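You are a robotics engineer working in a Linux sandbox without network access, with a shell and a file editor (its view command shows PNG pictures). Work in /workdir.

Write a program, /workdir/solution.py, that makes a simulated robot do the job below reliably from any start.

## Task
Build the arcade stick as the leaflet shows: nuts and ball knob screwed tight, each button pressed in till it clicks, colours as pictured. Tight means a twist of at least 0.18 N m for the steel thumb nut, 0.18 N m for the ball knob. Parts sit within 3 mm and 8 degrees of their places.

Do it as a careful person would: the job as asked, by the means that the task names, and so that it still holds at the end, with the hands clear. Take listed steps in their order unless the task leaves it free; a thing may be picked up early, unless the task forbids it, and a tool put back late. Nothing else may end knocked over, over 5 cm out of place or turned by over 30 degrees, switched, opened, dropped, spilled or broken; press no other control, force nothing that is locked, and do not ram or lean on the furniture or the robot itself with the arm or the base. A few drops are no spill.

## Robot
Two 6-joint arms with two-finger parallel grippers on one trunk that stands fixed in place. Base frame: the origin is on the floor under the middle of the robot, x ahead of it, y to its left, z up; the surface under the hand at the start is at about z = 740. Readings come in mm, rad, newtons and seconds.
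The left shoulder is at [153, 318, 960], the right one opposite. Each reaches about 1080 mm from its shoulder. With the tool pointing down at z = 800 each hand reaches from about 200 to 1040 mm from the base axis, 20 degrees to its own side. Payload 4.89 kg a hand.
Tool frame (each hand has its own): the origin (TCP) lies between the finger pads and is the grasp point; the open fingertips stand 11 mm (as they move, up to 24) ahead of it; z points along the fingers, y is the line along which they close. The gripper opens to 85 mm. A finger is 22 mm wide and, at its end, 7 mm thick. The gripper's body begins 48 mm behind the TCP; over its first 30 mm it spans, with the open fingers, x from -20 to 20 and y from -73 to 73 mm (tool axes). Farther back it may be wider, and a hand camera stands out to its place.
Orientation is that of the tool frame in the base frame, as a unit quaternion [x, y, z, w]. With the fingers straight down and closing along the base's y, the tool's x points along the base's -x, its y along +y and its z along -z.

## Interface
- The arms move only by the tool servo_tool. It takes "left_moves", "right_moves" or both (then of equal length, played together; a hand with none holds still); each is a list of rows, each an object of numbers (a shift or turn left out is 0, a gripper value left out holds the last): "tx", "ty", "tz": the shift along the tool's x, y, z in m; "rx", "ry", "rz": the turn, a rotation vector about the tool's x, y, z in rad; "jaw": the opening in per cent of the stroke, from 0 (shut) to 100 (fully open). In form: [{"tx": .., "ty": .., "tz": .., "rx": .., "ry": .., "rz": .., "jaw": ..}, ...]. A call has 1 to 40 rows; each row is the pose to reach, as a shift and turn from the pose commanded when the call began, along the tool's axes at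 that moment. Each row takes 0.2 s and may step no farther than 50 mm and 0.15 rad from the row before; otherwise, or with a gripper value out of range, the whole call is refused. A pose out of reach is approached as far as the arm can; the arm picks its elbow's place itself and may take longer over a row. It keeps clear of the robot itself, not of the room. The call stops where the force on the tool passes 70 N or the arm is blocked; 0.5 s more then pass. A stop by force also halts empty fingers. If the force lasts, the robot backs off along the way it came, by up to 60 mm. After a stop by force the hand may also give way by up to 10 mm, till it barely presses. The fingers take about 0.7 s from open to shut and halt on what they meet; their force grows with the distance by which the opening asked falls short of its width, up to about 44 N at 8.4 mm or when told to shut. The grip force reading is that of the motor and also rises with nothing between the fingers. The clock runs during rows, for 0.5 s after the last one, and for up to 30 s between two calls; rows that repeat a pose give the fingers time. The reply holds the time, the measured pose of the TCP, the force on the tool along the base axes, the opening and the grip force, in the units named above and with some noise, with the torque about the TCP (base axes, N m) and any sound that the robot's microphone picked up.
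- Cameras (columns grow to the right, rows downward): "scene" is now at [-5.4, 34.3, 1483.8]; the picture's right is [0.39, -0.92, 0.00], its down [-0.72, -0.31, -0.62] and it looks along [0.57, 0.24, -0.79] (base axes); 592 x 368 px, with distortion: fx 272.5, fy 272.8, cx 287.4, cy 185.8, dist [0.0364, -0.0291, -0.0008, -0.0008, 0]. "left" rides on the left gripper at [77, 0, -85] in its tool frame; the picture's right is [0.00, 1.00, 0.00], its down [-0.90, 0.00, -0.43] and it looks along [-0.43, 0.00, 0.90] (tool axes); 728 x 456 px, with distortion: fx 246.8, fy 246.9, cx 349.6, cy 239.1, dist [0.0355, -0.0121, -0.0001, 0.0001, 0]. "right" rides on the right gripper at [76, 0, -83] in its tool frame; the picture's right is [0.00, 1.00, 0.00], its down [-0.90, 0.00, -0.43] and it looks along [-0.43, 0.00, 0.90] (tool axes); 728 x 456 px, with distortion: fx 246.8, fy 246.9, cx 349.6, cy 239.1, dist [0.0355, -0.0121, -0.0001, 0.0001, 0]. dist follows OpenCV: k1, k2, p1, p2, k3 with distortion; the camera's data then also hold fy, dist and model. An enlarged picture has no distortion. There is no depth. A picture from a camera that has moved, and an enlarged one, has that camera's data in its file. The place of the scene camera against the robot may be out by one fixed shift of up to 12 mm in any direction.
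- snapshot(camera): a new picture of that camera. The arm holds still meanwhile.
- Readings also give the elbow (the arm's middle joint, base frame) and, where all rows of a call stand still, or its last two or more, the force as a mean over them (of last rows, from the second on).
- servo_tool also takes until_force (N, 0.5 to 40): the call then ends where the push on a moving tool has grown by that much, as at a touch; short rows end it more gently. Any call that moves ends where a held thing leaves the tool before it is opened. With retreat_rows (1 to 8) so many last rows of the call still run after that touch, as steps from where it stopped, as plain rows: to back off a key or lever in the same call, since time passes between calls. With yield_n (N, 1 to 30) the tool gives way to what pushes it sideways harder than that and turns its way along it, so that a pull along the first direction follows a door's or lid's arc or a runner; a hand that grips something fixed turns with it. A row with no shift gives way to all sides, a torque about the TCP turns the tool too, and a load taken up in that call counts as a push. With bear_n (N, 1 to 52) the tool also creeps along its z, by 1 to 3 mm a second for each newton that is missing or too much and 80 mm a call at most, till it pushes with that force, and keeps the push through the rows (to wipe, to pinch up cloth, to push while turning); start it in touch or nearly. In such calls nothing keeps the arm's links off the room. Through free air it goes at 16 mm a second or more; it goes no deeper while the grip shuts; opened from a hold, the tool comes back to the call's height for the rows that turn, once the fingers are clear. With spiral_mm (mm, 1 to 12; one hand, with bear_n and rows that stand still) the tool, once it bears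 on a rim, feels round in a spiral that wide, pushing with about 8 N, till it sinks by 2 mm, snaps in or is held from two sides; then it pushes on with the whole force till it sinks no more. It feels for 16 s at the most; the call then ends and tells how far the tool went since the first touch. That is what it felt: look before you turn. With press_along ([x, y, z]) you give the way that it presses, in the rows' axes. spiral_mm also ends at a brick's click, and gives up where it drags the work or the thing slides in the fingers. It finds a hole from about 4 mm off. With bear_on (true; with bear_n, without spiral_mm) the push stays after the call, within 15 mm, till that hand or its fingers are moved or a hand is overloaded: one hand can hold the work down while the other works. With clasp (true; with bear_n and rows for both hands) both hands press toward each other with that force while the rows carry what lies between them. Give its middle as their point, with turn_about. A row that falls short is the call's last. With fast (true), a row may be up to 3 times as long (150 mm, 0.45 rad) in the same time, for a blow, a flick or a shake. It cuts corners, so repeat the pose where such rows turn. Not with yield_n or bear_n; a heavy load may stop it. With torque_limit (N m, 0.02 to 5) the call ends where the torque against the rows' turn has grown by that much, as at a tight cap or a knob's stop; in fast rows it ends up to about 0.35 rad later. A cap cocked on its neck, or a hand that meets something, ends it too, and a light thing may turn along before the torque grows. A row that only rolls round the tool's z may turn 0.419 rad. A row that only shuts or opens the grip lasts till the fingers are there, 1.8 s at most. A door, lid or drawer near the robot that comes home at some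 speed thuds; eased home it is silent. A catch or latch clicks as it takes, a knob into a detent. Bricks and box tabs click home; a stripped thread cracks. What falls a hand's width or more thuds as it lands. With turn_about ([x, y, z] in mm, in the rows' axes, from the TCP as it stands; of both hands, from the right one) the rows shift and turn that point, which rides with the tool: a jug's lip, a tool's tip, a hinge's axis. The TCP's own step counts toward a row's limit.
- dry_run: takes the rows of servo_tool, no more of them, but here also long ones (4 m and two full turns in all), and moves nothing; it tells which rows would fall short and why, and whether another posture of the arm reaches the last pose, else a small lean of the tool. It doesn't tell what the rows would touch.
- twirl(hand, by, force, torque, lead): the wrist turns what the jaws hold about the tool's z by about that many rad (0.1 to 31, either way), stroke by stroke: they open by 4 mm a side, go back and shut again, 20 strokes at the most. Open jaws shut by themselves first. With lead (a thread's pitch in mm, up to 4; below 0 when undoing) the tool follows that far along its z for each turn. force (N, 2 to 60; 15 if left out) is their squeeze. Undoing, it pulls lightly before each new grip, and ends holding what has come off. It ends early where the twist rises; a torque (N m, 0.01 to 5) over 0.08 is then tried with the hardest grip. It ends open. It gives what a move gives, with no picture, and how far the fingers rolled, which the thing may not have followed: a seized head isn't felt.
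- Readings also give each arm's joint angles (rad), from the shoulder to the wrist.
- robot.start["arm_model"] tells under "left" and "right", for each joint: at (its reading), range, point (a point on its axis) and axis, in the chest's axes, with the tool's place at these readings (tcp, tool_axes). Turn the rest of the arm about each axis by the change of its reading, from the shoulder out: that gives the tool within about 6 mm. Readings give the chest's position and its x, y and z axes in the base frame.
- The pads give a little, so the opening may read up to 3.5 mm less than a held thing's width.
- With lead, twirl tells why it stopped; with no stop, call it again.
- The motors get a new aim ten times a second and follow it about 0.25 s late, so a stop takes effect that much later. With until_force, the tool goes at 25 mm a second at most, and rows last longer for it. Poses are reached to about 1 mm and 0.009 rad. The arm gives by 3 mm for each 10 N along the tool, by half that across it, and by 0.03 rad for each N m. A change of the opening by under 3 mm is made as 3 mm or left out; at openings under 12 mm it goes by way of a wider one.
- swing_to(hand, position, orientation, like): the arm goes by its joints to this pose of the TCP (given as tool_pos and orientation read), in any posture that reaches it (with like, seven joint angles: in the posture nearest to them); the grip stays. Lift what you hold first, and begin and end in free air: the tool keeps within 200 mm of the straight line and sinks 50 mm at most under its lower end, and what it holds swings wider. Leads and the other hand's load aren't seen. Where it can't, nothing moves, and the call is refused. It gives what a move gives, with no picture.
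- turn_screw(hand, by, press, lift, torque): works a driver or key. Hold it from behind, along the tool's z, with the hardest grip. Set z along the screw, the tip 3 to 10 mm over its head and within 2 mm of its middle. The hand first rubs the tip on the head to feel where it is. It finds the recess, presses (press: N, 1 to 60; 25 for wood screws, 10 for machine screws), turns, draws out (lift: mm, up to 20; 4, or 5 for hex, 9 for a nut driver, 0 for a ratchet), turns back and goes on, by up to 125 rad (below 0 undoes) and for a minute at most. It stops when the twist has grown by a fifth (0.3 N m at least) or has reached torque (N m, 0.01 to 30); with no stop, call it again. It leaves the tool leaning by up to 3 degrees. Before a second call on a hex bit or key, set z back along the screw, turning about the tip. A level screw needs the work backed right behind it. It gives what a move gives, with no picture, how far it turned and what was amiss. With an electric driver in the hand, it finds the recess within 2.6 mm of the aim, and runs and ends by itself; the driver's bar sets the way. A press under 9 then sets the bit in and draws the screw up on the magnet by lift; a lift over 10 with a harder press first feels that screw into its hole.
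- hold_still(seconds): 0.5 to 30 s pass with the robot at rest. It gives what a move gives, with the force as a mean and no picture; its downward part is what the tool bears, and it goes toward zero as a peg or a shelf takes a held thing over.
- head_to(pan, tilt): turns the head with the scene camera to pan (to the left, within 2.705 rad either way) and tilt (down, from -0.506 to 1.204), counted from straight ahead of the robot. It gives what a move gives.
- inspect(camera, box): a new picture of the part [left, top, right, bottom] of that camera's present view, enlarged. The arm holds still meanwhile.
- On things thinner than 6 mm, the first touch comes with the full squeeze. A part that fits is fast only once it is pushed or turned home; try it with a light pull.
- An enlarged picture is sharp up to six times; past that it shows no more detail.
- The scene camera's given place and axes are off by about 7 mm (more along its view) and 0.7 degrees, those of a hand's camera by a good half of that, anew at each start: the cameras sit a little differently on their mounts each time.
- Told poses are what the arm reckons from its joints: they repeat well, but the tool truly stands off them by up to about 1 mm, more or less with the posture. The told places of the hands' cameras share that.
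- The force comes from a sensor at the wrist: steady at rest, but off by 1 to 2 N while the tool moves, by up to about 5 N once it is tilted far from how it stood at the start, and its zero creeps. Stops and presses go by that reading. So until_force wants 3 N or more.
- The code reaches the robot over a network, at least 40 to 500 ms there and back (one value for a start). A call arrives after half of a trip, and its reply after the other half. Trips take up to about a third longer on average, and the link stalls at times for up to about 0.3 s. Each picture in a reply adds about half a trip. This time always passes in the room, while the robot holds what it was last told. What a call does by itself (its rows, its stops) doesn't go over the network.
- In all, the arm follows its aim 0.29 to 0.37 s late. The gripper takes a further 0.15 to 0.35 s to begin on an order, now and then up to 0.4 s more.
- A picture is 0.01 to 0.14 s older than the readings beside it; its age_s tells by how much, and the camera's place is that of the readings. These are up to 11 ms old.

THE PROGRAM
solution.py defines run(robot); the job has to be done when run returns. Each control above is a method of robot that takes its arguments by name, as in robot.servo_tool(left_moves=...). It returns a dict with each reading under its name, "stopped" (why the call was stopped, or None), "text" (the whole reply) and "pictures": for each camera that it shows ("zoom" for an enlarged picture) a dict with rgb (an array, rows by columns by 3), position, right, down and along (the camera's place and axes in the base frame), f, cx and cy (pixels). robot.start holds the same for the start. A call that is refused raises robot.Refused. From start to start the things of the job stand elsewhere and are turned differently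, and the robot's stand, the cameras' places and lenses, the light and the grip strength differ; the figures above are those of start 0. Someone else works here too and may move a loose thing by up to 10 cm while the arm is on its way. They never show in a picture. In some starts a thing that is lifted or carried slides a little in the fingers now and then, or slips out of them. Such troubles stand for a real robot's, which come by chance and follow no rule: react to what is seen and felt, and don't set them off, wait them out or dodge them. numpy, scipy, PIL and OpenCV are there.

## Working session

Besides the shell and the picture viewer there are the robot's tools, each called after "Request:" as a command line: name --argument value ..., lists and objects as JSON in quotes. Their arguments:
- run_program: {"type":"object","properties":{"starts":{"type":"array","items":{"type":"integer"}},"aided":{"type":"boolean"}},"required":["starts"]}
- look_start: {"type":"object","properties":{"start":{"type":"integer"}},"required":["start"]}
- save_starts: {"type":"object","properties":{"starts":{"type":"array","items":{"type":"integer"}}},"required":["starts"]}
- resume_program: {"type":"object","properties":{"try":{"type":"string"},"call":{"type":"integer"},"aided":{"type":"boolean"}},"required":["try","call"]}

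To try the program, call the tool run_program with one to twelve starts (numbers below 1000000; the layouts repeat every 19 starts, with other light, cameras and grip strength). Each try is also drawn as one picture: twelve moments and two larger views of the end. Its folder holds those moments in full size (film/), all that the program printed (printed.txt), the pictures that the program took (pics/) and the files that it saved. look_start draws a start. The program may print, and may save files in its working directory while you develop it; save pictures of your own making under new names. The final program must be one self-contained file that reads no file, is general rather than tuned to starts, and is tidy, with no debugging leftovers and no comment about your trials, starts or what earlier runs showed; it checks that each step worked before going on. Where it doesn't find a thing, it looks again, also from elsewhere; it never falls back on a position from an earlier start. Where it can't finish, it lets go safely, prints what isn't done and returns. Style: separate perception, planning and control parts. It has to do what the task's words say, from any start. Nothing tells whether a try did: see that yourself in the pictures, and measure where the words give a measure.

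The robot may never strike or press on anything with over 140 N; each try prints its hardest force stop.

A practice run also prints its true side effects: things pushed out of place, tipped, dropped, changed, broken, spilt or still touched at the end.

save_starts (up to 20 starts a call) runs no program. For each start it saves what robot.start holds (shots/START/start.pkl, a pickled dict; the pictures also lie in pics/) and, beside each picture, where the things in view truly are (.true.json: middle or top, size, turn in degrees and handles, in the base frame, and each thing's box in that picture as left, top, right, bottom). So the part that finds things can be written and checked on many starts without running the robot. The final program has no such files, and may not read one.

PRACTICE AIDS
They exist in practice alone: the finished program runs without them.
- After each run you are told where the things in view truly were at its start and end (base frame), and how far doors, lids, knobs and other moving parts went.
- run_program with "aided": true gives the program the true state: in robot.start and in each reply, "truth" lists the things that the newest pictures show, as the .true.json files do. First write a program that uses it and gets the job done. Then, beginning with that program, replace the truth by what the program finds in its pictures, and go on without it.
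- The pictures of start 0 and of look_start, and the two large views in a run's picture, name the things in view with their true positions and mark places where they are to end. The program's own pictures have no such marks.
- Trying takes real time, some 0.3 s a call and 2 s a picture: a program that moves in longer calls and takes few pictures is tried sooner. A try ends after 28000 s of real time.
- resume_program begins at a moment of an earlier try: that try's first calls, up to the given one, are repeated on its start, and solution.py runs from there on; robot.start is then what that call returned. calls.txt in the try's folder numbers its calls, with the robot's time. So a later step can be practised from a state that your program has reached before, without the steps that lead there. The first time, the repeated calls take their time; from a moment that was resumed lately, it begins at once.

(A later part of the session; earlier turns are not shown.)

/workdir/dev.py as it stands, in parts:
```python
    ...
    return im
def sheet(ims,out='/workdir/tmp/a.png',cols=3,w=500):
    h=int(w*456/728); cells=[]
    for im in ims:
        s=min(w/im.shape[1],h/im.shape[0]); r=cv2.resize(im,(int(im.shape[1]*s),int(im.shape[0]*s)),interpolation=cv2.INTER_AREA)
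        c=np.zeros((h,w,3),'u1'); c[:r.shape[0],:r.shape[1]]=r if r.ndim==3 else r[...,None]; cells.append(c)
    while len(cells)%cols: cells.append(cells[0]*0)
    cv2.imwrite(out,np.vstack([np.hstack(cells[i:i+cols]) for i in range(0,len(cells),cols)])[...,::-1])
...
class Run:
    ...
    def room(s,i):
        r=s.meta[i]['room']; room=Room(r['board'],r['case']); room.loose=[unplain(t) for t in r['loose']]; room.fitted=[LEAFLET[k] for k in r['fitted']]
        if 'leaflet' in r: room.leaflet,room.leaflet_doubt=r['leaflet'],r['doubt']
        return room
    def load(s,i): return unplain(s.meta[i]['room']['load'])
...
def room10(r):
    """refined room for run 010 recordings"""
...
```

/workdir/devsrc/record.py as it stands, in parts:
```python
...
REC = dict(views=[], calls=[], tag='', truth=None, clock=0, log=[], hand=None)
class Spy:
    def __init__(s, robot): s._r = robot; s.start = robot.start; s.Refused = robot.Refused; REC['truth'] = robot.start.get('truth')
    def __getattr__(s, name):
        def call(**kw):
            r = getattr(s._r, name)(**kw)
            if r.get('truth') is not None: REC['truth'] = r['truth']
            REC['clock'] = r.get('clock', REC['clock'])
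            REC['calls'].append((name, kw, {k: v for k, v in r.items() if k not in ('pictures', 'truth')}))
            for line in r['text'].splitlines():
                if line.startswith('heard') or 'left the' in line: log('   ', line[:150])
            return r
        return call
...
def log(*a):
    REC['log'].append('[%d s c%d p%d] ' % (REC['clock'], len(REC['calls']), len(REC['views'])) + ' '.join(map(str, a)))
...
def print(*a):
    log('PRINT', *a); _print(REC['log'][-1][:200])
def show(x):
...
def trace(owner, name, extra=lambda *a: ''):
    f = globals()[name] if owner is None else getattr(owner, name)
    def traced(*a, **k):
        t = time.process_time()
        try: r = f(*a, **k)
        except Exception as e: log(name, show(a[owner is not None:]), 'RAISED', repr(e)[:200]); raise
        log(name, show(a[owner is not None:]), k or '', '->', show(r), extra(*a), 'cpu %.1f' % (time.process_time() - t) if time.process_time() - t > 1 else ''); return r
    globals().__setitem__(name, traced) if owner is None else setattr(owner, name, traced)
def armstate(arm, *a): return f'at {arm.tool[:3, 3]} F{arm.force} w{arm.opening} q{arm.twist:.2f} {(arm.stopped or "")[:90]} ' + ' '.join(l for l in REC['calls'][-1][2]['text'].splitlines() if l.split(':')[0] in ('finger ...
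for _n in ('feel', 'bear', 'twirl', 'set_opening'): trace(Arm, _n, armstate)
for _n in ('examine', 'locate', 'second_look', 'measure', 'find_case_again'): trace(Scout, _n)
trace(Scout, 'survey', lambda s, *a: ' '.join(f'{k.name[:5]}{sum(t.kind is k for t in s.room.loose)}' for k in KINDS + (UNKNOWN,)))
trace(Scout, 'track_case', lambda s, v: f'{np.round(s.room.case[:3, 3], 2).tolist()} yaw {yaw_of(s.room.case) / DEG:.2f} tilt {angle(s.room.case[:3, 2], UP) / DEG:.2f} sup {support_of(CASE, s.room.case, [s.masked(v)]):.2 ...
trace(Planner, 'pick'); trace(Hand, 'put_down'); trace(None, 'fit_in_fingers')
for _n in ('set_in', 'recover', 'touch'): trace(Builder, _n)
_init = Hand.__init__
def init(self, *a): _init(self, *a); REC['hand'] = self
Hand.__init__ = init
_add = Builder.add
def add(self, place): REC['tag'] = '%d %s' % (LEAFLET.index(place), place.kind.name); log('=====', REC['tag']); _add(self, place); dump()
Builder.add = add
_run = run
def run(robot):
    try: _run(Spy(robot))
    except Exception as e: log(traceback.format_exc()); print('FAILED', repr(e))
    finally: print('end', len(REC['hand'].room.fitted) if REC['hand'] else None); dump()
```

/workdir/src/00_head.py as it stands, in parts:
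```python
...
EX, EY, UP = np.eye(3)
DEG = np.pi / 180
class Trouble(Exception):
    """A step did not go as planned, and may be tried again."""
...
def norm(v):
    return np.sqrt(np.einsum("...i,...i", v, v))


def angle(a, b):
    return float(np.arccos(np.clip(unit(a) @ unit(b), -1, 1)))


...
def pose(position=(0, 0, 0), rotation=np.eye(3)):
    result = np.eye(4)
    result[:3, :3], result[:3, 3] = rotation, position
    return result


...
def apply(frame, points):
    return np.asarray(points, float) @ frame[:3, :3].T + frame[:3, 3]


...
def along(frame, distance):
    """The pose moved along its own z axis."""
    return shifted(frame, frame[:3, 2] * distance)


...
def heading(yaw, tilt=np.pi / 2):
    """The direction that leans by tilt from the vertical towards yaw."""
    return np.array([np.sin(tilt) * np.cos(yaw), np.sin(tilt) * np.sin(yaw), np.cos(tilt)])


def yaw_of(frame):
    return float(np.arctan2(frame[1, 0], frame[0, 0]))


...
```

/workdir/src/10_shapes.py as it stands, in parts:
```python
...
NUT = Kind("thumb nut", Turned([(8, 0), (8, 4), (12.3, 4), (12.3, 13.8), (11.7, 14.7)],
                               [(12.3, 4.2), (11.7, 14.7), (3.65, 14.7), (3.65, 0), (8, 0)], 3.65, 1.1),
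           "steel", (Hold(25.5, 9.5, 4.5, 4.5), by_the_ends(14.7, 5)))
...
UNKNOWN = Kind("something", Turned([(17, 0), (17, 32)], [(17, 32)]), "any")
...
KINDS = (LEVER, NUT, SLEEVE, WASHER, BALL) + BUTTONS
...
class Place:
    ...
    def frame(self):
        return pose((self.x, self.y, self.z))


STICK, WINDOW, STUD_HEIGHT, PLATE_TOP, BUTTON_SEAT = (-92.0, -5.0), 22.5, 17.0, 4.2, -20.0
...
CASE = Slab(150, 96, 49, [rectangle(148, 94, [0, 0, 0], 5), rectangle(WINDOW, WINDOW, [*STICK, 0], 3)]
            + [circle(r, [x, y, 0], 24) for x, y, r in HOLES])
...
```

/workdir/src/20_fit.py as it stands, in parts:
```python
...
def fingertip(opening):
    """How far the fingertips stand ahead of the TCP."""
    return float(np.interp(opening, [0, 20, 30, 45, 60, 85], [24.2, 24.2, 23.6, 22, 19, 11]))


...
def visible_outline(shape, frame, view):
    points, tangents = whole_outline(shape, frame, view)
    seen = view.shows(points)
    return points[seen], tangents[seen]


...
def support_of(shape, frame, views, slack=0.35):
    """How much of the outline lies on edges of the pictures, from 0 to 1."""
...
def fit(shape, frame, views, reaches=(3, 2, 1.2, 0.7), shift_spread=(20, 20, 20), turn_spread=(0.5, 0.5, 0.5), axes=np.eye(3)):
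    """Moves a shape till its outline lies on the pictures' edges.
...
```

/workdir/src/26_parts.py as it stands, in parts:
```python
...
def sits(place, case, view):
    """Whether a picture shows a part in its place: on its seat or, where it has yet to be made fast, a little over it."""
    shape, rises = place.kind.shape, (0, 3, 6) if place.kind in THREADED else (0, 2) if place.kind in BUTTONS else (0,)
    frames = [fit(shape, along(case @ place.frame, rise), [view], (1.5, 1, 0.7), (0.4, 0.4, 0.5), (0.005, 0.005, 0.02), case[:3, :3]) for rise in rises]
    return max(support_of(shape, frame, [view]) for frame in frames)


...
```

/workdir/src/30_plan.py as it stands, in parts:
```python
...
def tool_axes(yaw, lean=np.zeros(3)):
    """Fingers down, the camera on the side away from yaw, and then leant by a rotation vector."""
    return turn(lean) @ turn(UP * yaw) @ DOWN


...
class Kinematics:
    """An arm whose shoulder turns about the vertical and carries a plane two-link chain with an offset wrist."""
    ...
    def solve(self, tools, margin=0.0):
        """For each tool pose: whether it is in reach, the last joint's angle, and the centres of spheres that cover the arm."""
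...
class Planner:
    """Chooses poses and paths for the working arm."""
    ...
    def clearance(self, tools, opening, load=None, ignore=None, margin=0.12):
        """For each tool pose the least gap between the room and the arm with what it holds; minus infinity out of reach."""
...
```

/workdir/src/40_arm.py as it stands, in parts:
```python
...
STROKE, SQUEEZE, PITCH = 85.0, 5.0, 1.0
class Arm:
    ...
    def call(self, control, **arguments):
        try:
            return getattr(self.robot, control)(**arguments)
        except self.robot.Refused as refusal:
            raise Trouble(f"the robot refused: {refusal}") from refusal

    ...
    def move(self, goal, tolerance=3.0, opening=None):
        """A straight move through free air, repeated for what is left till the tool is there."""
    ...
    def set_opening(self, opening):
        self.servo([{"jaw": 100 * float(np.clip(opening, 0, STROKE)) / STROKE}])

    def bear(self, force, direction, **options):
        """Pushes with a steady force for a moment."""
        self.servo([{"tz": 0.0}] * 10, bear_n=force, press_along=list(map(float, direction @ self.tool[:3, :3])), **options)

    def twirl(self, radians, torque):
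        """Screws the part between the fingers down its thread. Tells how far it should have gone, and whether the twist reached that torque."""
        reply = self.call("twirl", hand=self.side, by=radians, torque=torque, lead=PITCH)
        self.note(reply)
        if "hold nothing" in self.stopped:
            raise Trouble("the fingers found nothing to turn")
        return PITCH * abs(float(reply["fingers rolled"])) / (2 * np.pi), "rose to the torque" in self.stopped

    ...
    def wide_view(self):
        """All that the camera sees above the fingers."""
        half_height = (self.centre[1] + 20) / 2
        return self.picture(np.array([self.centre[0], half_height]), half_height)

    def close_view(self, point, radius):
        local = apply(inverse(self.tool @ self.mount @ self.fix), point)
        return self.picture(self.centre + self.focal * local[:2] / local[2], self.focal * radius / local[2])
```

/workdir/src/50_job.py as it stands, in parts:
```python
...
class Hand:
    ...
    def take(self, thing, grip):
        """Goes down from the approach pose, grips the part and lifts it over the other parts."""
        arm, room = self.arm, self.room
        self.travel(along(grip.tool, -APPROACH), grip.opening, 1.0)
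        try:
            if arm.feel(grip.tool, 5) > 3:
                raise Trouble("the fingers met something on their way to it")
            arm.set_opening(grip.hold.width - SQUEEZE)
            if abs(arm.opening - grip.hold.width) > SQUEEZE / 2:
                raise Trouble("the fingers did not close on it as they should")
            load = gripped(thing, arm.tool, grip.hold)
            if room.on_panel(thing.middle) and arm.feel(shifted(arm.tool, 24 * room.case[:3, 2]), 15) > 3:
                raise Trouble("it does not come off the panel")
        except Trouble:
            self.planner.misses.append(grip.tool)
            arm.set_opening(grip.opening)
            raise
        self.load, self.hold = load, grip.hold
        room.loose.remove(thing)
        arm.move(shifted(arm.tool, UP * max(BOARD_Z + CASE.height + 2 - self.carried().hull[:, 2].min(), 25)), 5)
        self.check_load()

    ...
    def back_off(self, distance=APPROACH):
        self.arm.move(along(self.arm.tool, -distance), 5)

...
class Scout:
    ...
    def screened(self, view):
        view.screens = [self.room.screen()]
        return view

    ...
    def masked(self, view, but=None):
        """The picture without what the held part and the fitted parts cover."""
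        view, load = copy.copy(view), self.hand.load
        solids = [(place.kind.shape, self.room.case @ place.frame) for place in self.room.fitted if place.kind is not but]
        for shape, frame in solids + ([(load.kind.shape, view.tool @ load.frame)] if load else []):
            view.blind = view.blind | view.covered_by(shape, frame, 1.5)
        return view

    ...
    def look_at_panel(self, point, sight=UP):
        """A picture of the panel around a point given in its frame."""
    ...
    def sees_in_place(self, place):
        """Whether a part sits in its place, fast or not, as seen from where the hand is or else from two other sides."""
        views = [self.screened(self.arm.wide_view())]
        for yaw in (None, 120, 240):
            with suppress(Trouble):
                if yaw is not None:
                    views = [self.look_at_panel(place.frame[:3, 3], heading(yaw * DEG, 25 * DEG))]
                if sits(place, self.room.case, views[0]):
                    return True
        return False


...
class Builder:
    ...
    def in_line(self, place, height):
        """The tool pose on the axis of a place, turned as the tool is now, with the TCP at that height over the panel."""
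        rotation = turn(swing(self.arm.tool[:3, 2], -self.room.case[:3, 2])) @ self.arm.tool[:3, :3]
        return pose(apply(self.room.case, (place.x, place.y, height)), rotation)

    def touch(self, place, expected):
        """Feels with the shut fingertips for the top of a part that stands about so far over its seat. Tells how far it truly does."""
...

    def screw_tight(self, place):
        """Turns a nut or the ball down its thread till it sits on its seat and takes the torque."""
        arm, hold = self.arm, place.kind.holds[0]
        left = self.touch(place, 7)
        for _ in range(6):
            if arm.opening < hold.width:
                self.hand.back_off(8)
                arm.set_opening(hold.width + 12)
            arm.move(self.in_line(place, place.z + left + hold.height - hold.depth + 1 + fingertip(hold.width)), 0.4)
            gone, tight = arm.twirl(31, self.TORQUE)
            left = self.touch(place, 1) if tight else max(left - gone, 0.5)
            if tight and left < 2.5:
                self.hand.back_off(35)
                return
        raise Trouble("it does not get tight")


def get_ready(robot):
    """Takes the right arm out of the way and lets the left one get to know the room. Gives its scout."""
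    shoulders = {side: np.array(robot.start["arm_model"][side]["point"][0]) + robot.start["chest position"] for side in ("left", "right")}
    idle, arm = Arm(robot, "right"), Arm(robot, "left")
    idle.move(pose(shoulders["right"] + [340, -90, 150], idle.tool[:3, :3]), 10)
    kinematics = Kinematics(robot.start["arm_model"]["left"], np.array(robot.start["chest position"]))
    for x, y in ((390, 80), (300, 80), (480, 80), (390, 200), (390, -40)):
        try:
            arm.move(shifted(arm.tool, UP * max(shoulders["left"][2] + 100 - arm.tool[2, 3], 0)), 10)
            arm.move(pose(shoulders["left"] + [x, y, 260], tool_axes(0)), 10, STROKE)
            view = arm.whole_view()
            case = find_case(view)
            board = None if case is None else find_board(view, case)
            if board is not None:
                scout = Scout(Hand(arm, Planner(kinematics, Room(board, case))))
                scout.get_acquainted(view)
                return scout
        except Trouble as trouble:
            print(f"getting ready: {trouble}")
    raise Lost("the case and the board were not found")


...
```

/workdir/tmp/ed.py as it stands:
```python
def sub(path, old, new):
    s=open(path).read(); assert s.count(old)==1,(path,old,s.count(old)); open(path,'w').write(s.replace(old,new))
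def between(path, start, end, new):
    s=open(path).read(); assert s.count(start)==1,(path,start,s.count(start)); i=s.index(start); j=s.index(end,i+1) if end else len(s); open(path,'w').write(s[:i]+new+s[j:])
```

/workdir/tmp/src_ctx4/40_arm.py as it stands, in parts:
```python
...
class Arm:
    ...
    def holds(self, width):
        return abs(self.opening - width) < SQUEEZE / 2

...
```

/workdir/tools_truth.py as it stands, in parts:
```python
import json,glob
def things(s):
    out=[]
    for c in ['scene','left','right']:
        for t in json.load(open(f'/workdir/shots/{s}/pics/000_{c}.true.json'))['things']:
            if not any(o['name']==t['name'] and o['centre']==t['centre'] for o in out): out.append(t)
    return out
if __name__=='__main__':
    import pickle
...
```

```bash
cd /workdir; grep -h "twirl" runs/012_start2/log.txt | cut -c1-260; grep -h -B2 -A6 "touch (" runs/012_start2/log.txt | cut -c1-200 | sed -n 1,50p
```

```text
[211 s c72 p24] twirl (31 0.30)  -> (3.19 False) at [559.5 485.8 837.8] F[ 0.   0.  -0.1] w38.0 q-2.67  fingers rolled: 20.071 strokes: 7 
[280 s c76 p24] twirl (31 0.30)  -> (2.50 False) at [559.8 485.9 836.2] F[0.3 0.4 0. ] w38.0 q-2.66  fingers rolled: 15.708 strokes: 6 
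[309 s c80 p24] twirl (31 0.30)  -> (0.29 True) at [560.2 485.8 836.3] F[0.3 0.2 0.1] w38.0 q-0.77 the twist at the wrist rose to the torque asked for fingers rolled: 1.798 strokes: 3 
[444 s c118 p30] twirl (31 0.30)  -> (3.03 False) at [652.3 486.1 838. ] F[ 0.   0.3 -0.1] w38.0 q-2.60  fingers rolled: 19.024 strokes: 7 
[514 s c122 p30] twirl (31 0.30)  -> (2.50 False) at [651.6 485.8 836.6] F[0.2 0.2 0.3] w38.0 q-2.60  fingers rolled: 15.708 strokes: 6 
[554 s c125 p30] twirl (31 0.30)  -> (0.63 True) at [651.9 485.8 835.5] F[0.  0.4 0. ] w38.4 q0.31 the twist at the wrist rose to the torque asked for fingers rolled: 3.962 strokes: 4 
[723 s c182 p42] twirl (31 0.30)  -> (3.11 False) at [606.6 485.9 869.6] F[ 0.   0.2 -0.2] w50.8 q-2.62  fingers rolled: 19.548 strokes: 7 
[792 s c184 p42] twirl (31 0.30)  -> (2.50 False) at [606.4 485.4 867.7] F[0.1 0.1 0. ] w50.4 q-2.62  fingers rolled: 15.708 strokes: 6 
[822 s c188 p42] twirl (31 0.30)  -> (0.35 True) at [605.9 485.9 866.8] F[0.7 0.2 0.1] w50.4 q-1.17 the twist at the wrist rose to the torque asked for fingers rolled: 2.217 strokes: 3 
[314 s c83 p24] feel ([560.1 485.7 848.9] 4) {'step': 3} -> 0.36 at [560.  485.5 848.6] F[0.3 0.4 0.2] w0.0 q-0.76   
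[316 s c84 p24] feel ([560.1 485.7 839.9] 4) {'step': 1} -> 5.14 at [560.  485.5 845. ] F[0.1 0.4 0.4] w0.0 q-0.77 stopped in row 7 (left hand): the force on the tool changed by as much as was asked; 
[316 s c84 p24] touch (<place thumb nut -92.00 -51.00>)  -> 1.13  
[317 s c85 p24] ===== 2 thumb nut
[319 s c87 p25] examine (<thumb nut [479.1 532.4 752.1] t56 s0.76 tr0.00> [-0.  0.  1.])  -> (. (<thumb nut [479.8 533.1 751.7] t53 s0.76 tr0.67>))  
[319 s c87 p25] locate (thumb nut)  -> (<thumb nut [479.8 533.1 751.7] t53 s0.76 tr0.67> .)  
[319 s c87 p25] pick ([522.5 515.9 884.9] <thumb nut [479.8 533.1 751.7] t53 s0.76 tr0.67> <place thumb nut -92.00 41.00>)  -> <grip w25.5 o42 lean25 c1.7 put0>  
[324 s c89 p26] second_look (<thumb nut [479.8 533.1 751.7] t53 s0.76 tr0.67> .)  -> <thumb nut [480.4 532.1 751.4] t54 s0.70 tr0.67>  
[324 s c89 p26] pick ([448.9 527.3 818.2] <thumb nut [480.4 532.1 751.4] t54 s0.70 tr0.67> <place thumb nut -92.00 41.00>)  -> <grip w25.5 o42 lean24 c1.7 put0>  cpu 1.0
--
[558 s c128 p30] feel ([651.6 485.5 848.6] 4) {'step': 3} -> 0.30 at [651.4 485.7 848.7] F[0.1 0.3 0.3] w0.0 q0.31   
[561 s c129 p30] feel ([651.6 485.4 839.6] 4) {'step': 1} -> 5.18 at [651.7 485.6 844.8] F[0.2 0.4 1.1] w0.0 q0.31 stopped in row 8 (left hand): the force on the tool changed by as much as was asked; 
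[561 s c129 p30] touch (<place thumb nut -92.00 41.00>)  -> 1.17  
[562 s c130 p30] ===== 3 shaft sleeve
[564 s c132 p31] examine (<shaft sleeve [633.2 802.7 754.6] t0 s0.92 tr0.00> [-0.  0.  1.])  -> (. (<shaft sleeve [633.2 802.7 754.7] t0 s0.88 tr0.89>))  
[564 s c132 p31] locate (shaft sleeve)  -> (<shaft sleeve [633.2 802.7 754.7] t0 s0.88 tr0.89> .)  
[564 s c132 p31] pick ([650.7 845.1 887.3] <shaft sleeve [633.2 802.7 754.7] t0 s0.88 tr0.89> <place shaft sleeve -92.00 -5.00>)  -> <grip w14.7 o31 lean0 c0.2 putNone>  
[567 s c134 p32] second_look (<shaft sleeve [633.2 802.7 754.7] t0 s0.88 tr0.89> .)  -> <shaft sleeve [633.3 802.7 754.6] t0 s0.87 tr0.89>  
[567 s c134 p32] pick ([633.8 802.2 830.7] <shaft sleeve [633.3 802.7 754.6] t0 s0.87 tr0.89> <place shaft sleeve -92.00 -5.00>)  -> <grip w14.7 o31 lean0 c0.1 putNone>  
--
[827 s c191 p42] feel ([606.1 484.8 895.9] 4) {'step': 3} -> 0.22 at [606.1 484.6 895.8] F[ 0.3  0.2 -0.3] w0.0 q-1.17   
[829 s c192 p42] feel ([606.1 484.8 886.9] 4) {'step': 1} -> 4.98 at [606.3 484.7 891.9] F[ 0.1 -0.1  0.8] w0.0 q-1.17 stopped in row 8 (left hand): the force on the tool changed by as much as was ask
[829 s c192 p42] touch (<place ball knob -91.58 -4.94>)  -> 0.97  
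[830 s c193 p42] ===== 6 white button
[833 s c195 p43] examine (<white button [585.8 180.  766.5] t0 s0.87 tr0.00> [-0.  0.  1.])  -> (. (<red button [528.4 212.5 766.3] t0 s0.82 tr0.85> <green button [518.9 104.3 766.5] t0 s0.83 tr0.82> 
[833 s c195 p43] locate (white button)  -> (<white button [585.9 179.5 766.6] t0 s0.93 tr0.94> .)  
[833 s c195 p43] pick ([597. 135. 901.] <white button [585.9 179.5 766.6] t0 s0.93 tr0.94> <place white button 37.00 66.00>)  -> <grip w27.2 o43 lean0 c0.1 putNone>  
[836 s c197 p44] second_look (<white button [585.9 179.5 766.6] t0 s0.93 tr0.94> .)  -> <white button [586.1 179.7 765.9] t0 s0.80 tr0.94>  
[836 s c197 p44] pick ([585.5 179.8 840.5] <white button [586.1 179.7 765.9] t0 s0.80 tr0.94> <place white button 37.00 66.00>)  -> <grip w27.2 o43 lean0 c0.0 putNone>  
--
[867 s c214 p46] feel ([676.9 356.7 838.9] 4) {'step': 3} -> 0.48 at [677.4 356.6 838.9] F[0.2 0.2 0.3] w0.0 q-0.65   
[869 s c215 p46] feel ([676.9 356.7 829.9] 4) {'step': 1} -> 6.34 at [677.1 357.4 836.2] F[ 0.  -0.2  0.2] w0.0 q-0.65 stopped in row 5 (left hand): the force on the tool changed by as much as was ask
[869 s c215 p46] touch (<place white button 37.00 66.00>)  -> 2.30  
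[872 s c216 p46] bear (25 [-0. -0. -1.])  -> None at [677.4 357.2 835.8] F[-6.4 -0.1 24.8] w0.0 q-0.65   
[875 s c217 p46]     heard: snap
[875 s c217 p46] bear (35 [-0. -0. -1.])  -> None at [677.2 357.1 834.5] F[-9.5  0.  35.6] w0.0 q-0.65   
[877 s c219 p46] ===== 7 white button
[880 s c221 p47] examine (<white button [663.8  -2.3 766.5] t0 s0.92 tr0.00> [-0.  0.  1.])  -> (. (<white button [538.9  12.3 766.5] t0 s0.81 tr0.85> <yellow button [739.3 -40.2 754.5] t0 s0.81 tr0.8
[880 s c221 p47] locate (white button)  -> (<white button [664.   -2.  766.6] t0 s0.86 tr0.87> .)  
--
[907 s c238 p50] feel ([677.1 315.6 838.9] 4) {'step': 3} -> 0.37 at [677.3 315.3 838.9] F[0.2 0.1 0.2] w0.0 q-0.83   
[910 s c239 p50] feel ([677.  315.5 829.9] 4) {'step': 1} -> 6.37 at [677.5 315.3 836.2] F[-0.4  0.   1. ] w0.0 q-0.83 stopped in row 7 (left hand): the force on the tool changed by as much as was ask
[910 s c239 p50] touch (<place white button 78.00 66.00>)  -> 2.35  
[913 s c240 p50] bear (25 [-0. -0. -1.])  -> None at [677.7 315.2 835.8] F[-6.4  0.3 24.7] w0.0 q-0.83   
[915 s c241 p50]     heard: snap
[915 s c241 p50] bear (35 [-0. -0. -1.])  -> None at [677.1 315.3 834.8] F[-9.   0.8 35.8] w0.0 q-0.83   
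[918 s c243 p50] ===== 8 white button
[921 s c245 p51] examine (<white button [538.9  12.3 766.5] t0 s0.81 tr0.00> [-0.  0.  1.])  -> (. (<blue button [593.9  68.2 766.3] t0 s0.82 tr0.84> <blue button [474.2 -16.8 754.5] t0 s0.87 tr0.86> 
[921 s c245 p51] locate (white button)  -> (<white button [538.1  12.  766.5] t0 s0.91 tr0.92> .)  
--
```

```bash
cd /workdir; cat > tmp/e1.py <<'EOF'
import sys; sys.path.insert(0,'/workdir/tmp')
from ed import *
sub('src/26_parts.py','''    return max(support_of(shape, frame, [view]) for frame in frames)
''','''    shown = len(visible_outline(shape, frames[0], view)[0]) > 20
    return shown and max(support_of(shape, frame, [view]) for frame in frames) > (0.25 if place.kind is NUT else 0.38)
''')
sub('src/50_job.py','''        views = [self.screened(self.arm.wide_view())]
        for yaw in (None, 120, 240):
            with suppress(Trouble):
                if yaw is not None:
                    views = [self.look_at_panel(place.frame[:3, 3], heading(yaw * DEG, 25 * DEG))]
                if sits(place, self.room.case, views[0]):
                    return True
        return False
''','''        middle = apply(self.room.case @ place.frame, place.kind.shape.middle)
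        if norm(middle - self.arm.tool[:3, 3]) < 90 and sits(place, self.room.case, self.screened(self.arm.close_view(middle, 75))):
            return True
        for yaw in (120, 240):
            with suppress(Trouble):
                view = self.look_at_panel(place.frame[:3, 3], heading(yaw * DEG, 25 * DEG))
                if sits(place, self.room.case, view):
                    return True
        return False
''')
sub('src/40_arm.py','''    def bear(self''','''    def closes_on(self, width):
        """Shuts the fingers on something, and tells whether it has that width."""
        self.set_opening(width - SQUEEZE)
        return abs(self.opening - width) < SQUEEZE / 2

    def bear(self''')
sub('src/50_job.py','''            arm.set_opening(grip.hold.width - SQUEEZE)
            if abs(arm.opening - grip.hold.width) > SQUEEZE / 2:
''','''            if not arm.closes_on(grip.hold.width):
''')
between('src/50_job.py','    def screw_tight(self','def get_ready','''    def screw_tight(self, place):
        """Turns a nut or the ball down its thread till it sits on its seat and takes the torque."""
        arm, hold = self.arm, place.kind.holds[0]
        left = self.touch(place, 7)
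        for _ in range(6):
            if arm.opening < hold.width:
                self.hand.back_off(8)
                arm.set_opening(hold.width + 12)
            arm.move(self.in_line(place, place.z + left + hold.height - hold.depth + 1 + fingertip(hold.width)), 0.4)
            gone, tight = arm.twirl(31, self.TORQUE)
            if tight:
                there = arm.closes_on(hold.width)
                arm.set_opening(hold.width + 12)
                if not there:
                    raise Trouble("it is not on its thread")
            left = self.touch(place, 1) if tight else max(left - gone, 0.5)
            if tight and left < 2.5:
                self.hand.back_off(35)
                return
        raise Trouble("it does not get tight")


''')
s=open('devsrc/record.py').read()
s=s.replace('''        def call(**kw):
            r =''','''        def call(**kw):
            if len(REC['calls']) > 2200 or time.time() - T0 > 9000: raise Capped()
            if CHAOS: kw = CHAOS(s._r, name, kw)
            r =''')
s=s.replace("class Spy:","T0 = time.time(); CHAOS = None\nclass Capped(BaseException): pass\nclass Spy:")
i=s.index('def armstate'); j=s.index('_init = Hand')
s=s[:i]+'''def armstate(arm, *a):
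    r = REC['calls'][-1][2]
    return f'at {arm.tool[:3, 3]} F{r.get("left_wrist_force")} w{arm.opening} {(arm.stopped or "")[:90]} ' + ' '.join(l for l in r['text'].splitlines() if l.split(':')[0] in ('fingers rolled', 'strokes') or 'touch' in l)
for _n in ('feel', 'bear', 'twirl', 'closes_on'): trace(Arm, _n, armstate)
for _n in ('examine', 'locate', 'second_look', 'lever_spot', 'find_case_again', 'sees_in_place'): trace(Scout, _n)
trace(Scout, 'find_hole', lambda s, b, v: show(b))
for _n in ('survey', 'survey_panel'): trace(Scout, _n, lambda s, *a: ' '.join(f'{k.name[:5]}{sum(t.kind is k for t in s.room.loose)}' for k in KINDS + (UNKNOWN,)))
trace(Scout, 'track_case', lambda s, v: f'{np.round(s.room.case[:3, 3], 2).tolist()} yaw {yaw_of(s.room.case) / DEG:.2f} tilt {angle(s.room.case[:3, 2], UP) / DEG:.2f} sup {support_of(CASE, s.room.case, [s.masked(v)]):.2f}')
trace(Planner, 'pick'); trace(None, 'fit_in_fingers')
for _n in ('put_down', 'free_up', 'take'): trace(Hand, _n)
trace(None, 'sits', lambda p, c, v: 'sup ' + ' '.join('%.2f' % support_of(p.kind.shape, fit(p.kind.shape, along(c @ p.frame, r), [v], (1.5, 1, 0.7), (0.4, 0.4, 0.5), (0.005, 0.005, 0.02), c[:3, :3]), [v]) for r in (0, 3, 6)))
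for _n in ('set_in', 'take_stock', 'touch'): trace(Builder, _n)
'''+s[j:]
s=s.replace("except Exception as e: log(traceback","except (Exception, Capped) as e: log(traceback")
open('devsrc/record.py','w').write(s)
EOF
python3 tmp/e1.py && ./build.sh record; cat tmp/s1.py; cat tmp/b2.py | head -30; grep -n "def things" -A25 tools_truth.py
```

```text
2165 solution.py
exec(open('/workdir/dev.py').read())
import re
names=sys.argv[1:] or [f'012_start{s}' for s in (0,1,2,3,5,7,10,11,12)]
for name in names:
    r=Run(name); out=[]
    for i in r.called('second_look'):
        j=max(k for k in r.called('examine') if k<i)
        room=r.room(i); V=[r.view(j),r.view(i)]
        for v in V: v.screens=[room.screen()]
        cand=[t for t in room.loose if r.meta[i]['tag'].endswith(t.kind.name)]
        if not cand: continue
        aim=V[1].on_level(V[1].size/2,762); thing=min(cand,key=lambda t:norm(t.middle-aim))
        F=[Finder(v,room) for v in V]; c=confirm(thing,F)
        T=[t for m in r.meta[j:i+1] for t in m['truth'] if KN.get(t['name']) is thing.kind]
        t=min(T[::-1],key=lambda t:norm(np.array(t['centre'])-thing.middle)) if T else None
        if c is None: print(name,i,thing.kind.name,'t%.0f'%(thing.tilt/DEG),'NONE',t and (t['centre'],t['tilt']),thing.middle); continue
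        gap=room.ground_distance(apply(c.frame,c.kind.shape.hull)).min()
        bad=t and abs(t['tilt']-c.tilt/DEG)>8
        if bad or c.tilt>DEG or c.score<0.6 or c.kind is NUT: print(name,i,c.kind.name,'t%.0f->%.0f'%(thing.tilt/DEG,c.tilt/DEG),'truth',t and t['tilt'],'s%.2f'%c.score,'gap %.1f'%gap,t and (c.middle-t['centre']).round(1),'BAD' if bad else '')
exec(open('/workdir/dev.py').read())
_m=match_pattern; M=[]
def match_pattern(*a):
    r=_m(*a); M.append(round(r[1],2)); return r
for n,c in pickle.load(open("tmp/boards.pkl","rb"))[9:]:
    r=Run(n); v=r.view(0,False); t=time.time(); case=find_case(v); b=find_board(v,r.meta[-1]["room"]["case"] if case is None else case); t=time.time()-t
    V=[r.view(i,True) for i in range(7)]; case=r.meta[9]['room']['case'] if len(r.meta)>9 else r.meta[-1]['room']['case']
    for w in V: w.screens=[(case,CASE.box-[[0,0,15],[0,0,1]])]
    b2=refine_board(V,b)
    print(n,M[-2:],b[:3,3]-c,round(yaw_of(b)/DEG),b2[:3,3]-c,round(yaw_of(b2)/DEG,2),round(support_of(BOARD,b2,V,1.0),2),round(support_of(BOARD,shifted(b2,[20,20,0]),V,1.0),2),round(t,1))
2:def things(s):
3-    out=[]
4-    for c in ['scene','left','right']:
5-        for t in json.load(open(f'/workdir/shots/{s}/pics/000_{c}.true.json'))['things']:
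6-            if not any(o['name']==t['name'] and o['centre']==t['centre'] for o in out): out.append(t)
7-    return out
8-if __name__=='__main__':
9-    import pickle
10-    for s in range(19):
11-        d=pickle.load(open(f'/workdir/shots/{s}/start.pkl','rb'))
12-        print('==',s,d['left_tool_pos'],d['right_tool_pos'],d['head pan, tilt'],d['chest position'])
13-        for t in things(s):
14-            print('  ',t['name'][:14],[int(x) for x in t['centre']],int(t['yaw']),t['tilt'], t['size'] if 'case' in t['name'] or 'lever' in t['name'] else '', {k:v for k,v in t.items() if k not in('name','centre','yaw','tilt','size','box','foot_top_z')} or '',end=';')
15-        print()
```

```bash
cd /workdir; time timeout 550 python3 tmp/g1.py 2>&1 | tail -80
```

```text
010_start0
  final:  lever1 thumb2 shaft1 dust 1 ball 1 white3 blue 2 red b2 yello2 green2 somet0
  lever unit [449. 671. 770.] tilt 0: w10 open+16 cost 0.2 lean 0 put 0 lean 0 at [385. 732.] 0.6s
  thumb nut [519. 619. 759.] tilt 0: w26 open+16 cost 0.2 lean 0 put 0 lean 0 at [405. 712.] 0.7s
  thumb nut [693. 788. 759.] tilt 0: w26 open+16 cost 0.3 lean 0 put 0 lean 0 at [425. 832.] 0.5s
  shaft sleeve [747. 716. 767.] tilt 0: w15 open+16 cost 0.2 lean 0 put 0 lean 0 at [705. 733.] 0.6s
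  dust washer [607. 669. 765.] tilt 0: w40 open+16 cost 0.7 lean 10 put 15 lean 5 at [607. 693.] 0.9s
  ball knob [730. 533. 767.] tilt 0: w35 open+16 cost 0.2 lean 0 put 0 lean 0 at [706. 553.] 0.4s
  white button [463.  15. 753.] tilt 84: w23 open+4 cost 4.6 lean 45 put 15 lean 25 at [403. -48.] 1.1s
  blue button [457.  58. 755.] tilt 84: w33 open+16 cost 1.8 lean 34 put 15 lean 35 at [415.  57.] 0.9s
010_start2
  final:  lever1 thumb2 shaft1 dust 1 ball 1 white3 blue 2 red b2 yello2 green2 somet0
  thumb nut [480. 532. 752.] tilt 54: w26 open+16 cost 1.6 lean 18 put 15 lean 25 at [385. 739.] 0.8s
010_start5
  final:  lever1 thumb2 shaft1 dust 1 ball 1 white3 blue 2 red b2 yello2 green2 somet0
010_start7
  final:  lever1 thumb2 shaft1 dust 1 ball 1 white3 blue 2 red b2 yello2 green2 somet0
  red button [430.  67. 754.] tilt 180: w29 open+16 cost 1.9 lean 40 put 104 lean 36 at [366.  41.] 1.0s
  blue button [495. -40. 755.] tilt 84: w33 open+16 cost 1.8 lean 34 put 15 lean 36 at [442. -38.] 0.8s
010_start8
  final:  lever1 thumb2 shaft1 dust 1 ball 1 white3 blue 2 red b2 yello2 green2 somet0
  ball knob [777. 807. 757.] tilt 142: w35 open+16 cost 1.0 lean 22 put 90 lean 30 at [584. 785.] 0.4s
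  white button [606. -33. 753.] tilt 84: w27 open+16 cost 2.0 lean 34 put 15 lean 35 at [564. -35.] 0.8s
  green button [867. -37. 767.] tilt 0: w33 open+16 cost 0.4 lean 10 put 0 lean 10 at [568.   6.] 0.5s
  green button [613. 331. 756.] tilt 83: w33 open+16 cost 1.6 lean 33 put 15 lean 35 at [560. 385.] 0.8s
  red button [910.  45. 766.] tilt 0: w33 open+16 cost 0.4 lean 10 put 0 lean 10 at [568.  46.] 0.5s
  blue button [617. 261. 759.] tilt 45: w33 open+16 cost 0.6 lean 25 put 0 lean 20 at [556. 264.] 0.7s
010_start10
  final:  lever1 thumb2 shaft1 dust 1 ball 1 white3 blue 2 red b2 yello2 green2 somet0
  lever unit [862. 941. 770.] tilt 0: w10 open+16 cost 0.7 lean 20 put 0 lean 20 at [541. 858.] 0.3s
  thumb nut [924. 839. 759.] tilt 0: w26 open+16 cost 1.0 lean 20 put 0 lean 20 at [563. 840.] 0.2s
  shaft sleeve [917. 747. 767.] tilt 0: w15 open+16 cost 0.4 lean 10 put 0 lean 10 at [582. 779.] 0.3s
  red button [942.  28. 754.] tilt 0: w33 open+16 cost 0.7 lean 20 put 0 lean 20 at [569.  26.] 0.4s
  blue button [616. 139. 759.] tilt 44: w33 open+16 cost 0.6 lean 24 put 0 lean 20 at [576. 141.] 0.5s
010_start11
  final:  lever1 thumb2 shaft1 dust 1 ball 1 white3 blue 2 red b2 yello2 green2 somet0
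  ball knob [590. 898. 757.] tilt 163: w35 open+16 cost 1.6 lean 33 put 90 lean 40 at [478. 883.] 0.3s
  white button [501.  56. 753.] tilt 84: w27 open+16 cost 1.9 lean 34 put 15 lean 35 at [462.  29.] 0.9s
  yellow button [509. 132. 756.] tilt 84: w33 open+16 cost 1.7 lean 34 put 15 lean 35 at [479. 128.] 0.9s
010_start12
  final:  lever1 thumb2 shaft1 dust 1 ball 1 white3 blue 2 red b2 yello2 green2 somet0
  lever unit [983. 810. 769.] tilt 0: w10 open+16 cost 1.1 lean 30 put 0 lean 30 at [545. 762.] 0.2s
  white button [929. -44. 767.] tilt 0: w27 open+16 cost 0.7 lean 20 put 0 lean 20 at [527. -91.] 0.3s
  green button [958.  27. 754.] tilt 0: w33 open+16 cost 0.7 lean 20 put 0 lean 20 at [725. 145.] 0.4s
  blue button [619.  -2. 756.] tilt 84: w33 open+16 cost 1.8 lean 34 put 15 lean 35 at [580.   5.] 0.8s
010_start13
  final:  lever1 thumb2 shaft1 dust 1 ball 1 white3 blue 2 red b2 yello2 green2 somet0
  thumb nut [751. 754. 752.] tilt 54: w26 open+16 cost 1.5 lean 4 put 15 lean 35 at [540. 777.] 0.8s
010_start15
  final:  lever1 thumb2 shaft1 dust 1 ball 1 white3 blue 2 red b2 yello2 green2 somet0
  white button [883. -54. 766.] tilt 0: w27 open+16 cost 0.4 lean 10 put 0 lean 10 at [ 476. -106.] 0.4s
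  yellow button [ 874. -136.  754.] tilt 0: w33 open+16 cost 0.7 lean 20 put 0 lean 20 at [515. -63.] 0.4s
  blue button [567. 128. 759.] tilt 49: w33 open+16 cost 0.8 lean 29 put 0 lean 20 at [524. 132.] 0.5s
010_start16
  final:  lever1 thumb2 shaft1 dust 1 ball 1 white3 blue 2 red b2 yello2 green2 somet0
  blue button [877. -72. 766.] tilt 0: w33 open+16 cost 0.4 lean 10 put 0 lean 10 at [566.  75.] 0.3s
  red button [973. -11. 755.] tilt 0: w33 open+8 cost 1.8 lean 30 put 0 lean 30 at [561.  73.] 0.3s
  yellow button [ 838. -129.  755.] tilt 0: w33 open+16 cost 0.7 lean 20 put 0 lean 20 at [566.  78.] 0.3s
010_start17
  final:  lever1 thumb2 shaft1 dust 1 ball 1 white3 blue 2 red b2 yello2 green2 somet0
  ball knob [587. 842. 757.] tilt 116: w35 open+16 cost 0.5 lean 6 put 90 lean 20 at [490. 828.] 0.5s
real	0m36.734s
user	1m7.325s
sys	0m1.773s
```

```bash
cd /workdir; cat > tmp/t.py <<'EOF'
exec(open('/workdir/dev.py').read())
n='010_start0'; r=Run(n); room=room10(r)
st=pickle.load(open(f'shots/{n[9:]}/start.pkl','rb')); K=Kinematics(st['arm_model']['left'],np.array(st['chest position'])); P=Planner(K,room)
print(room.case, room.board[:3,3], K.shoulder, K.upper,K.fore,K.hand,K.link,K.hand_offset)
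s=apply(room.case,[*STICK,0]); print(s)
for z in (820,850,880,910,940):
    tools=np.array([pose([s[0],s[1],z],tool_axes(a*np.pi/6)) for a in range(12)])
    print(z,K.solve(tools,0.12)[0].astype(int),K.solve(tools,0)[0].astype(int),P.clearance(tools,20).round())
EOF
python3 tmp/t.py; grep -n "track_case\|set_in" runs/012_start0/log.txt | head; python3 - <<'EOF'
import sys; sys.path.insert(0,'/workdir')
from tools_truth import things
for s in range(19):
    for t in things(s):
        if 'case' in t['name']: print(s,t['centre'],t['yaw'],t['tilt'])
EOF
```

```text
[[  0.98  -0.21  -0.05 463.07]
 [  0.21   0.98   0.   452.21]
 [  0.05  -0.01   1.   795.61]
 [  0.     0.     0.     1.  ]] [626.36 392.74 751.99] [ 60.1 420.2 960. ] 424.99889901507555 391.9777289591846 242.05889000000002 99.97604000000003 -134.02097999999995
[374.3  427.94 791.27]
820 [0 0 0 0 0 0 0 0 0 0 0 0] [1 1 1 1 1 1 1 0 1 1 1 1] [-inf -inf -inf -inf -inf -inf -inf -inf -inf -inf -inf -inf]
850 [0 0 0 0 0 0 0 0 0 0 0 0] [1 1 1 1 1 1 1 0 1 1 1 1] [-inf -inf -inf -inf -inf -inf -inf -inf -inf -inf -inf -inf]
880 [0 0 0 0 0 0 0 0 0 0 0 0] [1 1 1 1 1 1 1 0 1 1 1 1] [-inf -inf -inf -inf -inf -inf -inf -inf -inf -inf -inf -inf]
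910 [1 1 1 1 1 1 1 0 1 1 1 1] [1 1 1 1 1 1 1 0 1 1 1 1] [ 25.  25.  25.  25.  25.  25.  25. -inf  25.  25.  25.  25.]
940 [1 1 1 1 1 1 1 0 1 1 1 1] [1 1 1 1 1 1 1 0 1 1 1 1] [ 25.  25.  25.  25.  25.  25.  25. -inf  25.  25.  25.  25.]
11:[76 s c45 p20] track_case (.)  -> True [463.06, 452.55, 796.35] yaw 12.13 tilt 2.87 sup 0.89 
14:[85 s c50 p20] set_in (<place lever unit -92.00 -5.00>)  -> <place lever unit -92.00 -5.00>  
24:[99 s c62 p24] track_case (.)  -> True [463.3, 452.56, 795.73] yaw 12.07 tilt 2.83 sup 0.96 
27:[106 s c67 p24] set_in (<place thumb nut -92.00 -51.00>)  -> <place thumb nut -92.00 -51.00>  
44:[307 s c94 p28] track_case (.)  -> True [462.88, 452.2, 796.0] yaw 11.95 tilt 2.71 sup 0.96 
48:[318 s c100 p28] set_in (<place thumb nut -92.00 41.00>)  -> <place thumb nut -92.00 41.00>  
65:[497 s c122 p30] set_in (<place shaft sleeve -92.00 -5.00>) RAISED Trouble('stopped in row 8 (left hand): the held thing left the tool; the commanded pose is now the measured one')
89:[549 s c152 p37] track_case (.)  -> True [462.17, 452.11, 795.99] yaw 12.11 tilt 2.58 sup 0.90 
93:[561 s c157 p37] set_in (<place shaft sleeve -92.00 -5.00>)  -> <place shaft sleeve -92.32 -5.17>  
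103:[575 s c169 p41] track_case (.)  -> True [462.39, 452.18, 795.8] yaw 12.16 tilt 2.62 sup 0.93 
0 [464.0, 452.0, 780.0] 12.0 3
1 [574.0, 374.0, 782.0] 23.0 2
2 [611.0, 394.0, 785.0] -90.0 0
3 [571.0, 387.0, 782.0] 9.0 2
4 [561.0, 494.0, 785.0] -90.0 0
5 [459.0, 297.0, 782.0] -97.0 3
6 [579.0, 401.0, 780.0] 163.0 3
7 [611.0, 394.0, 785.0] -90.0 0
8 [761.0, 344.0, 785.0] -90.0 0
9 [711.0, 394.0, 785.0] -90.0 0
10 [625.0, 457.0, 782.0] -48.0 3
11 [661.0, 444.0, 785.0] -90.0 0
12 [649.0, 345.0, 781.0] 29.0 3
13 [711.0, 344.0, 785.0] -90.0 0
14 [509.0, 312.0, 782.0] -32.0 3
15 [542.0, 405.0, 779.0] 176.0 3
16 [653.0, 338.0, 781.0] 167.0 2
17 [524.0, 411.0, 781.0] -99.0 5
18 [589.0, 505.0, 782.0] -177.0 1
```

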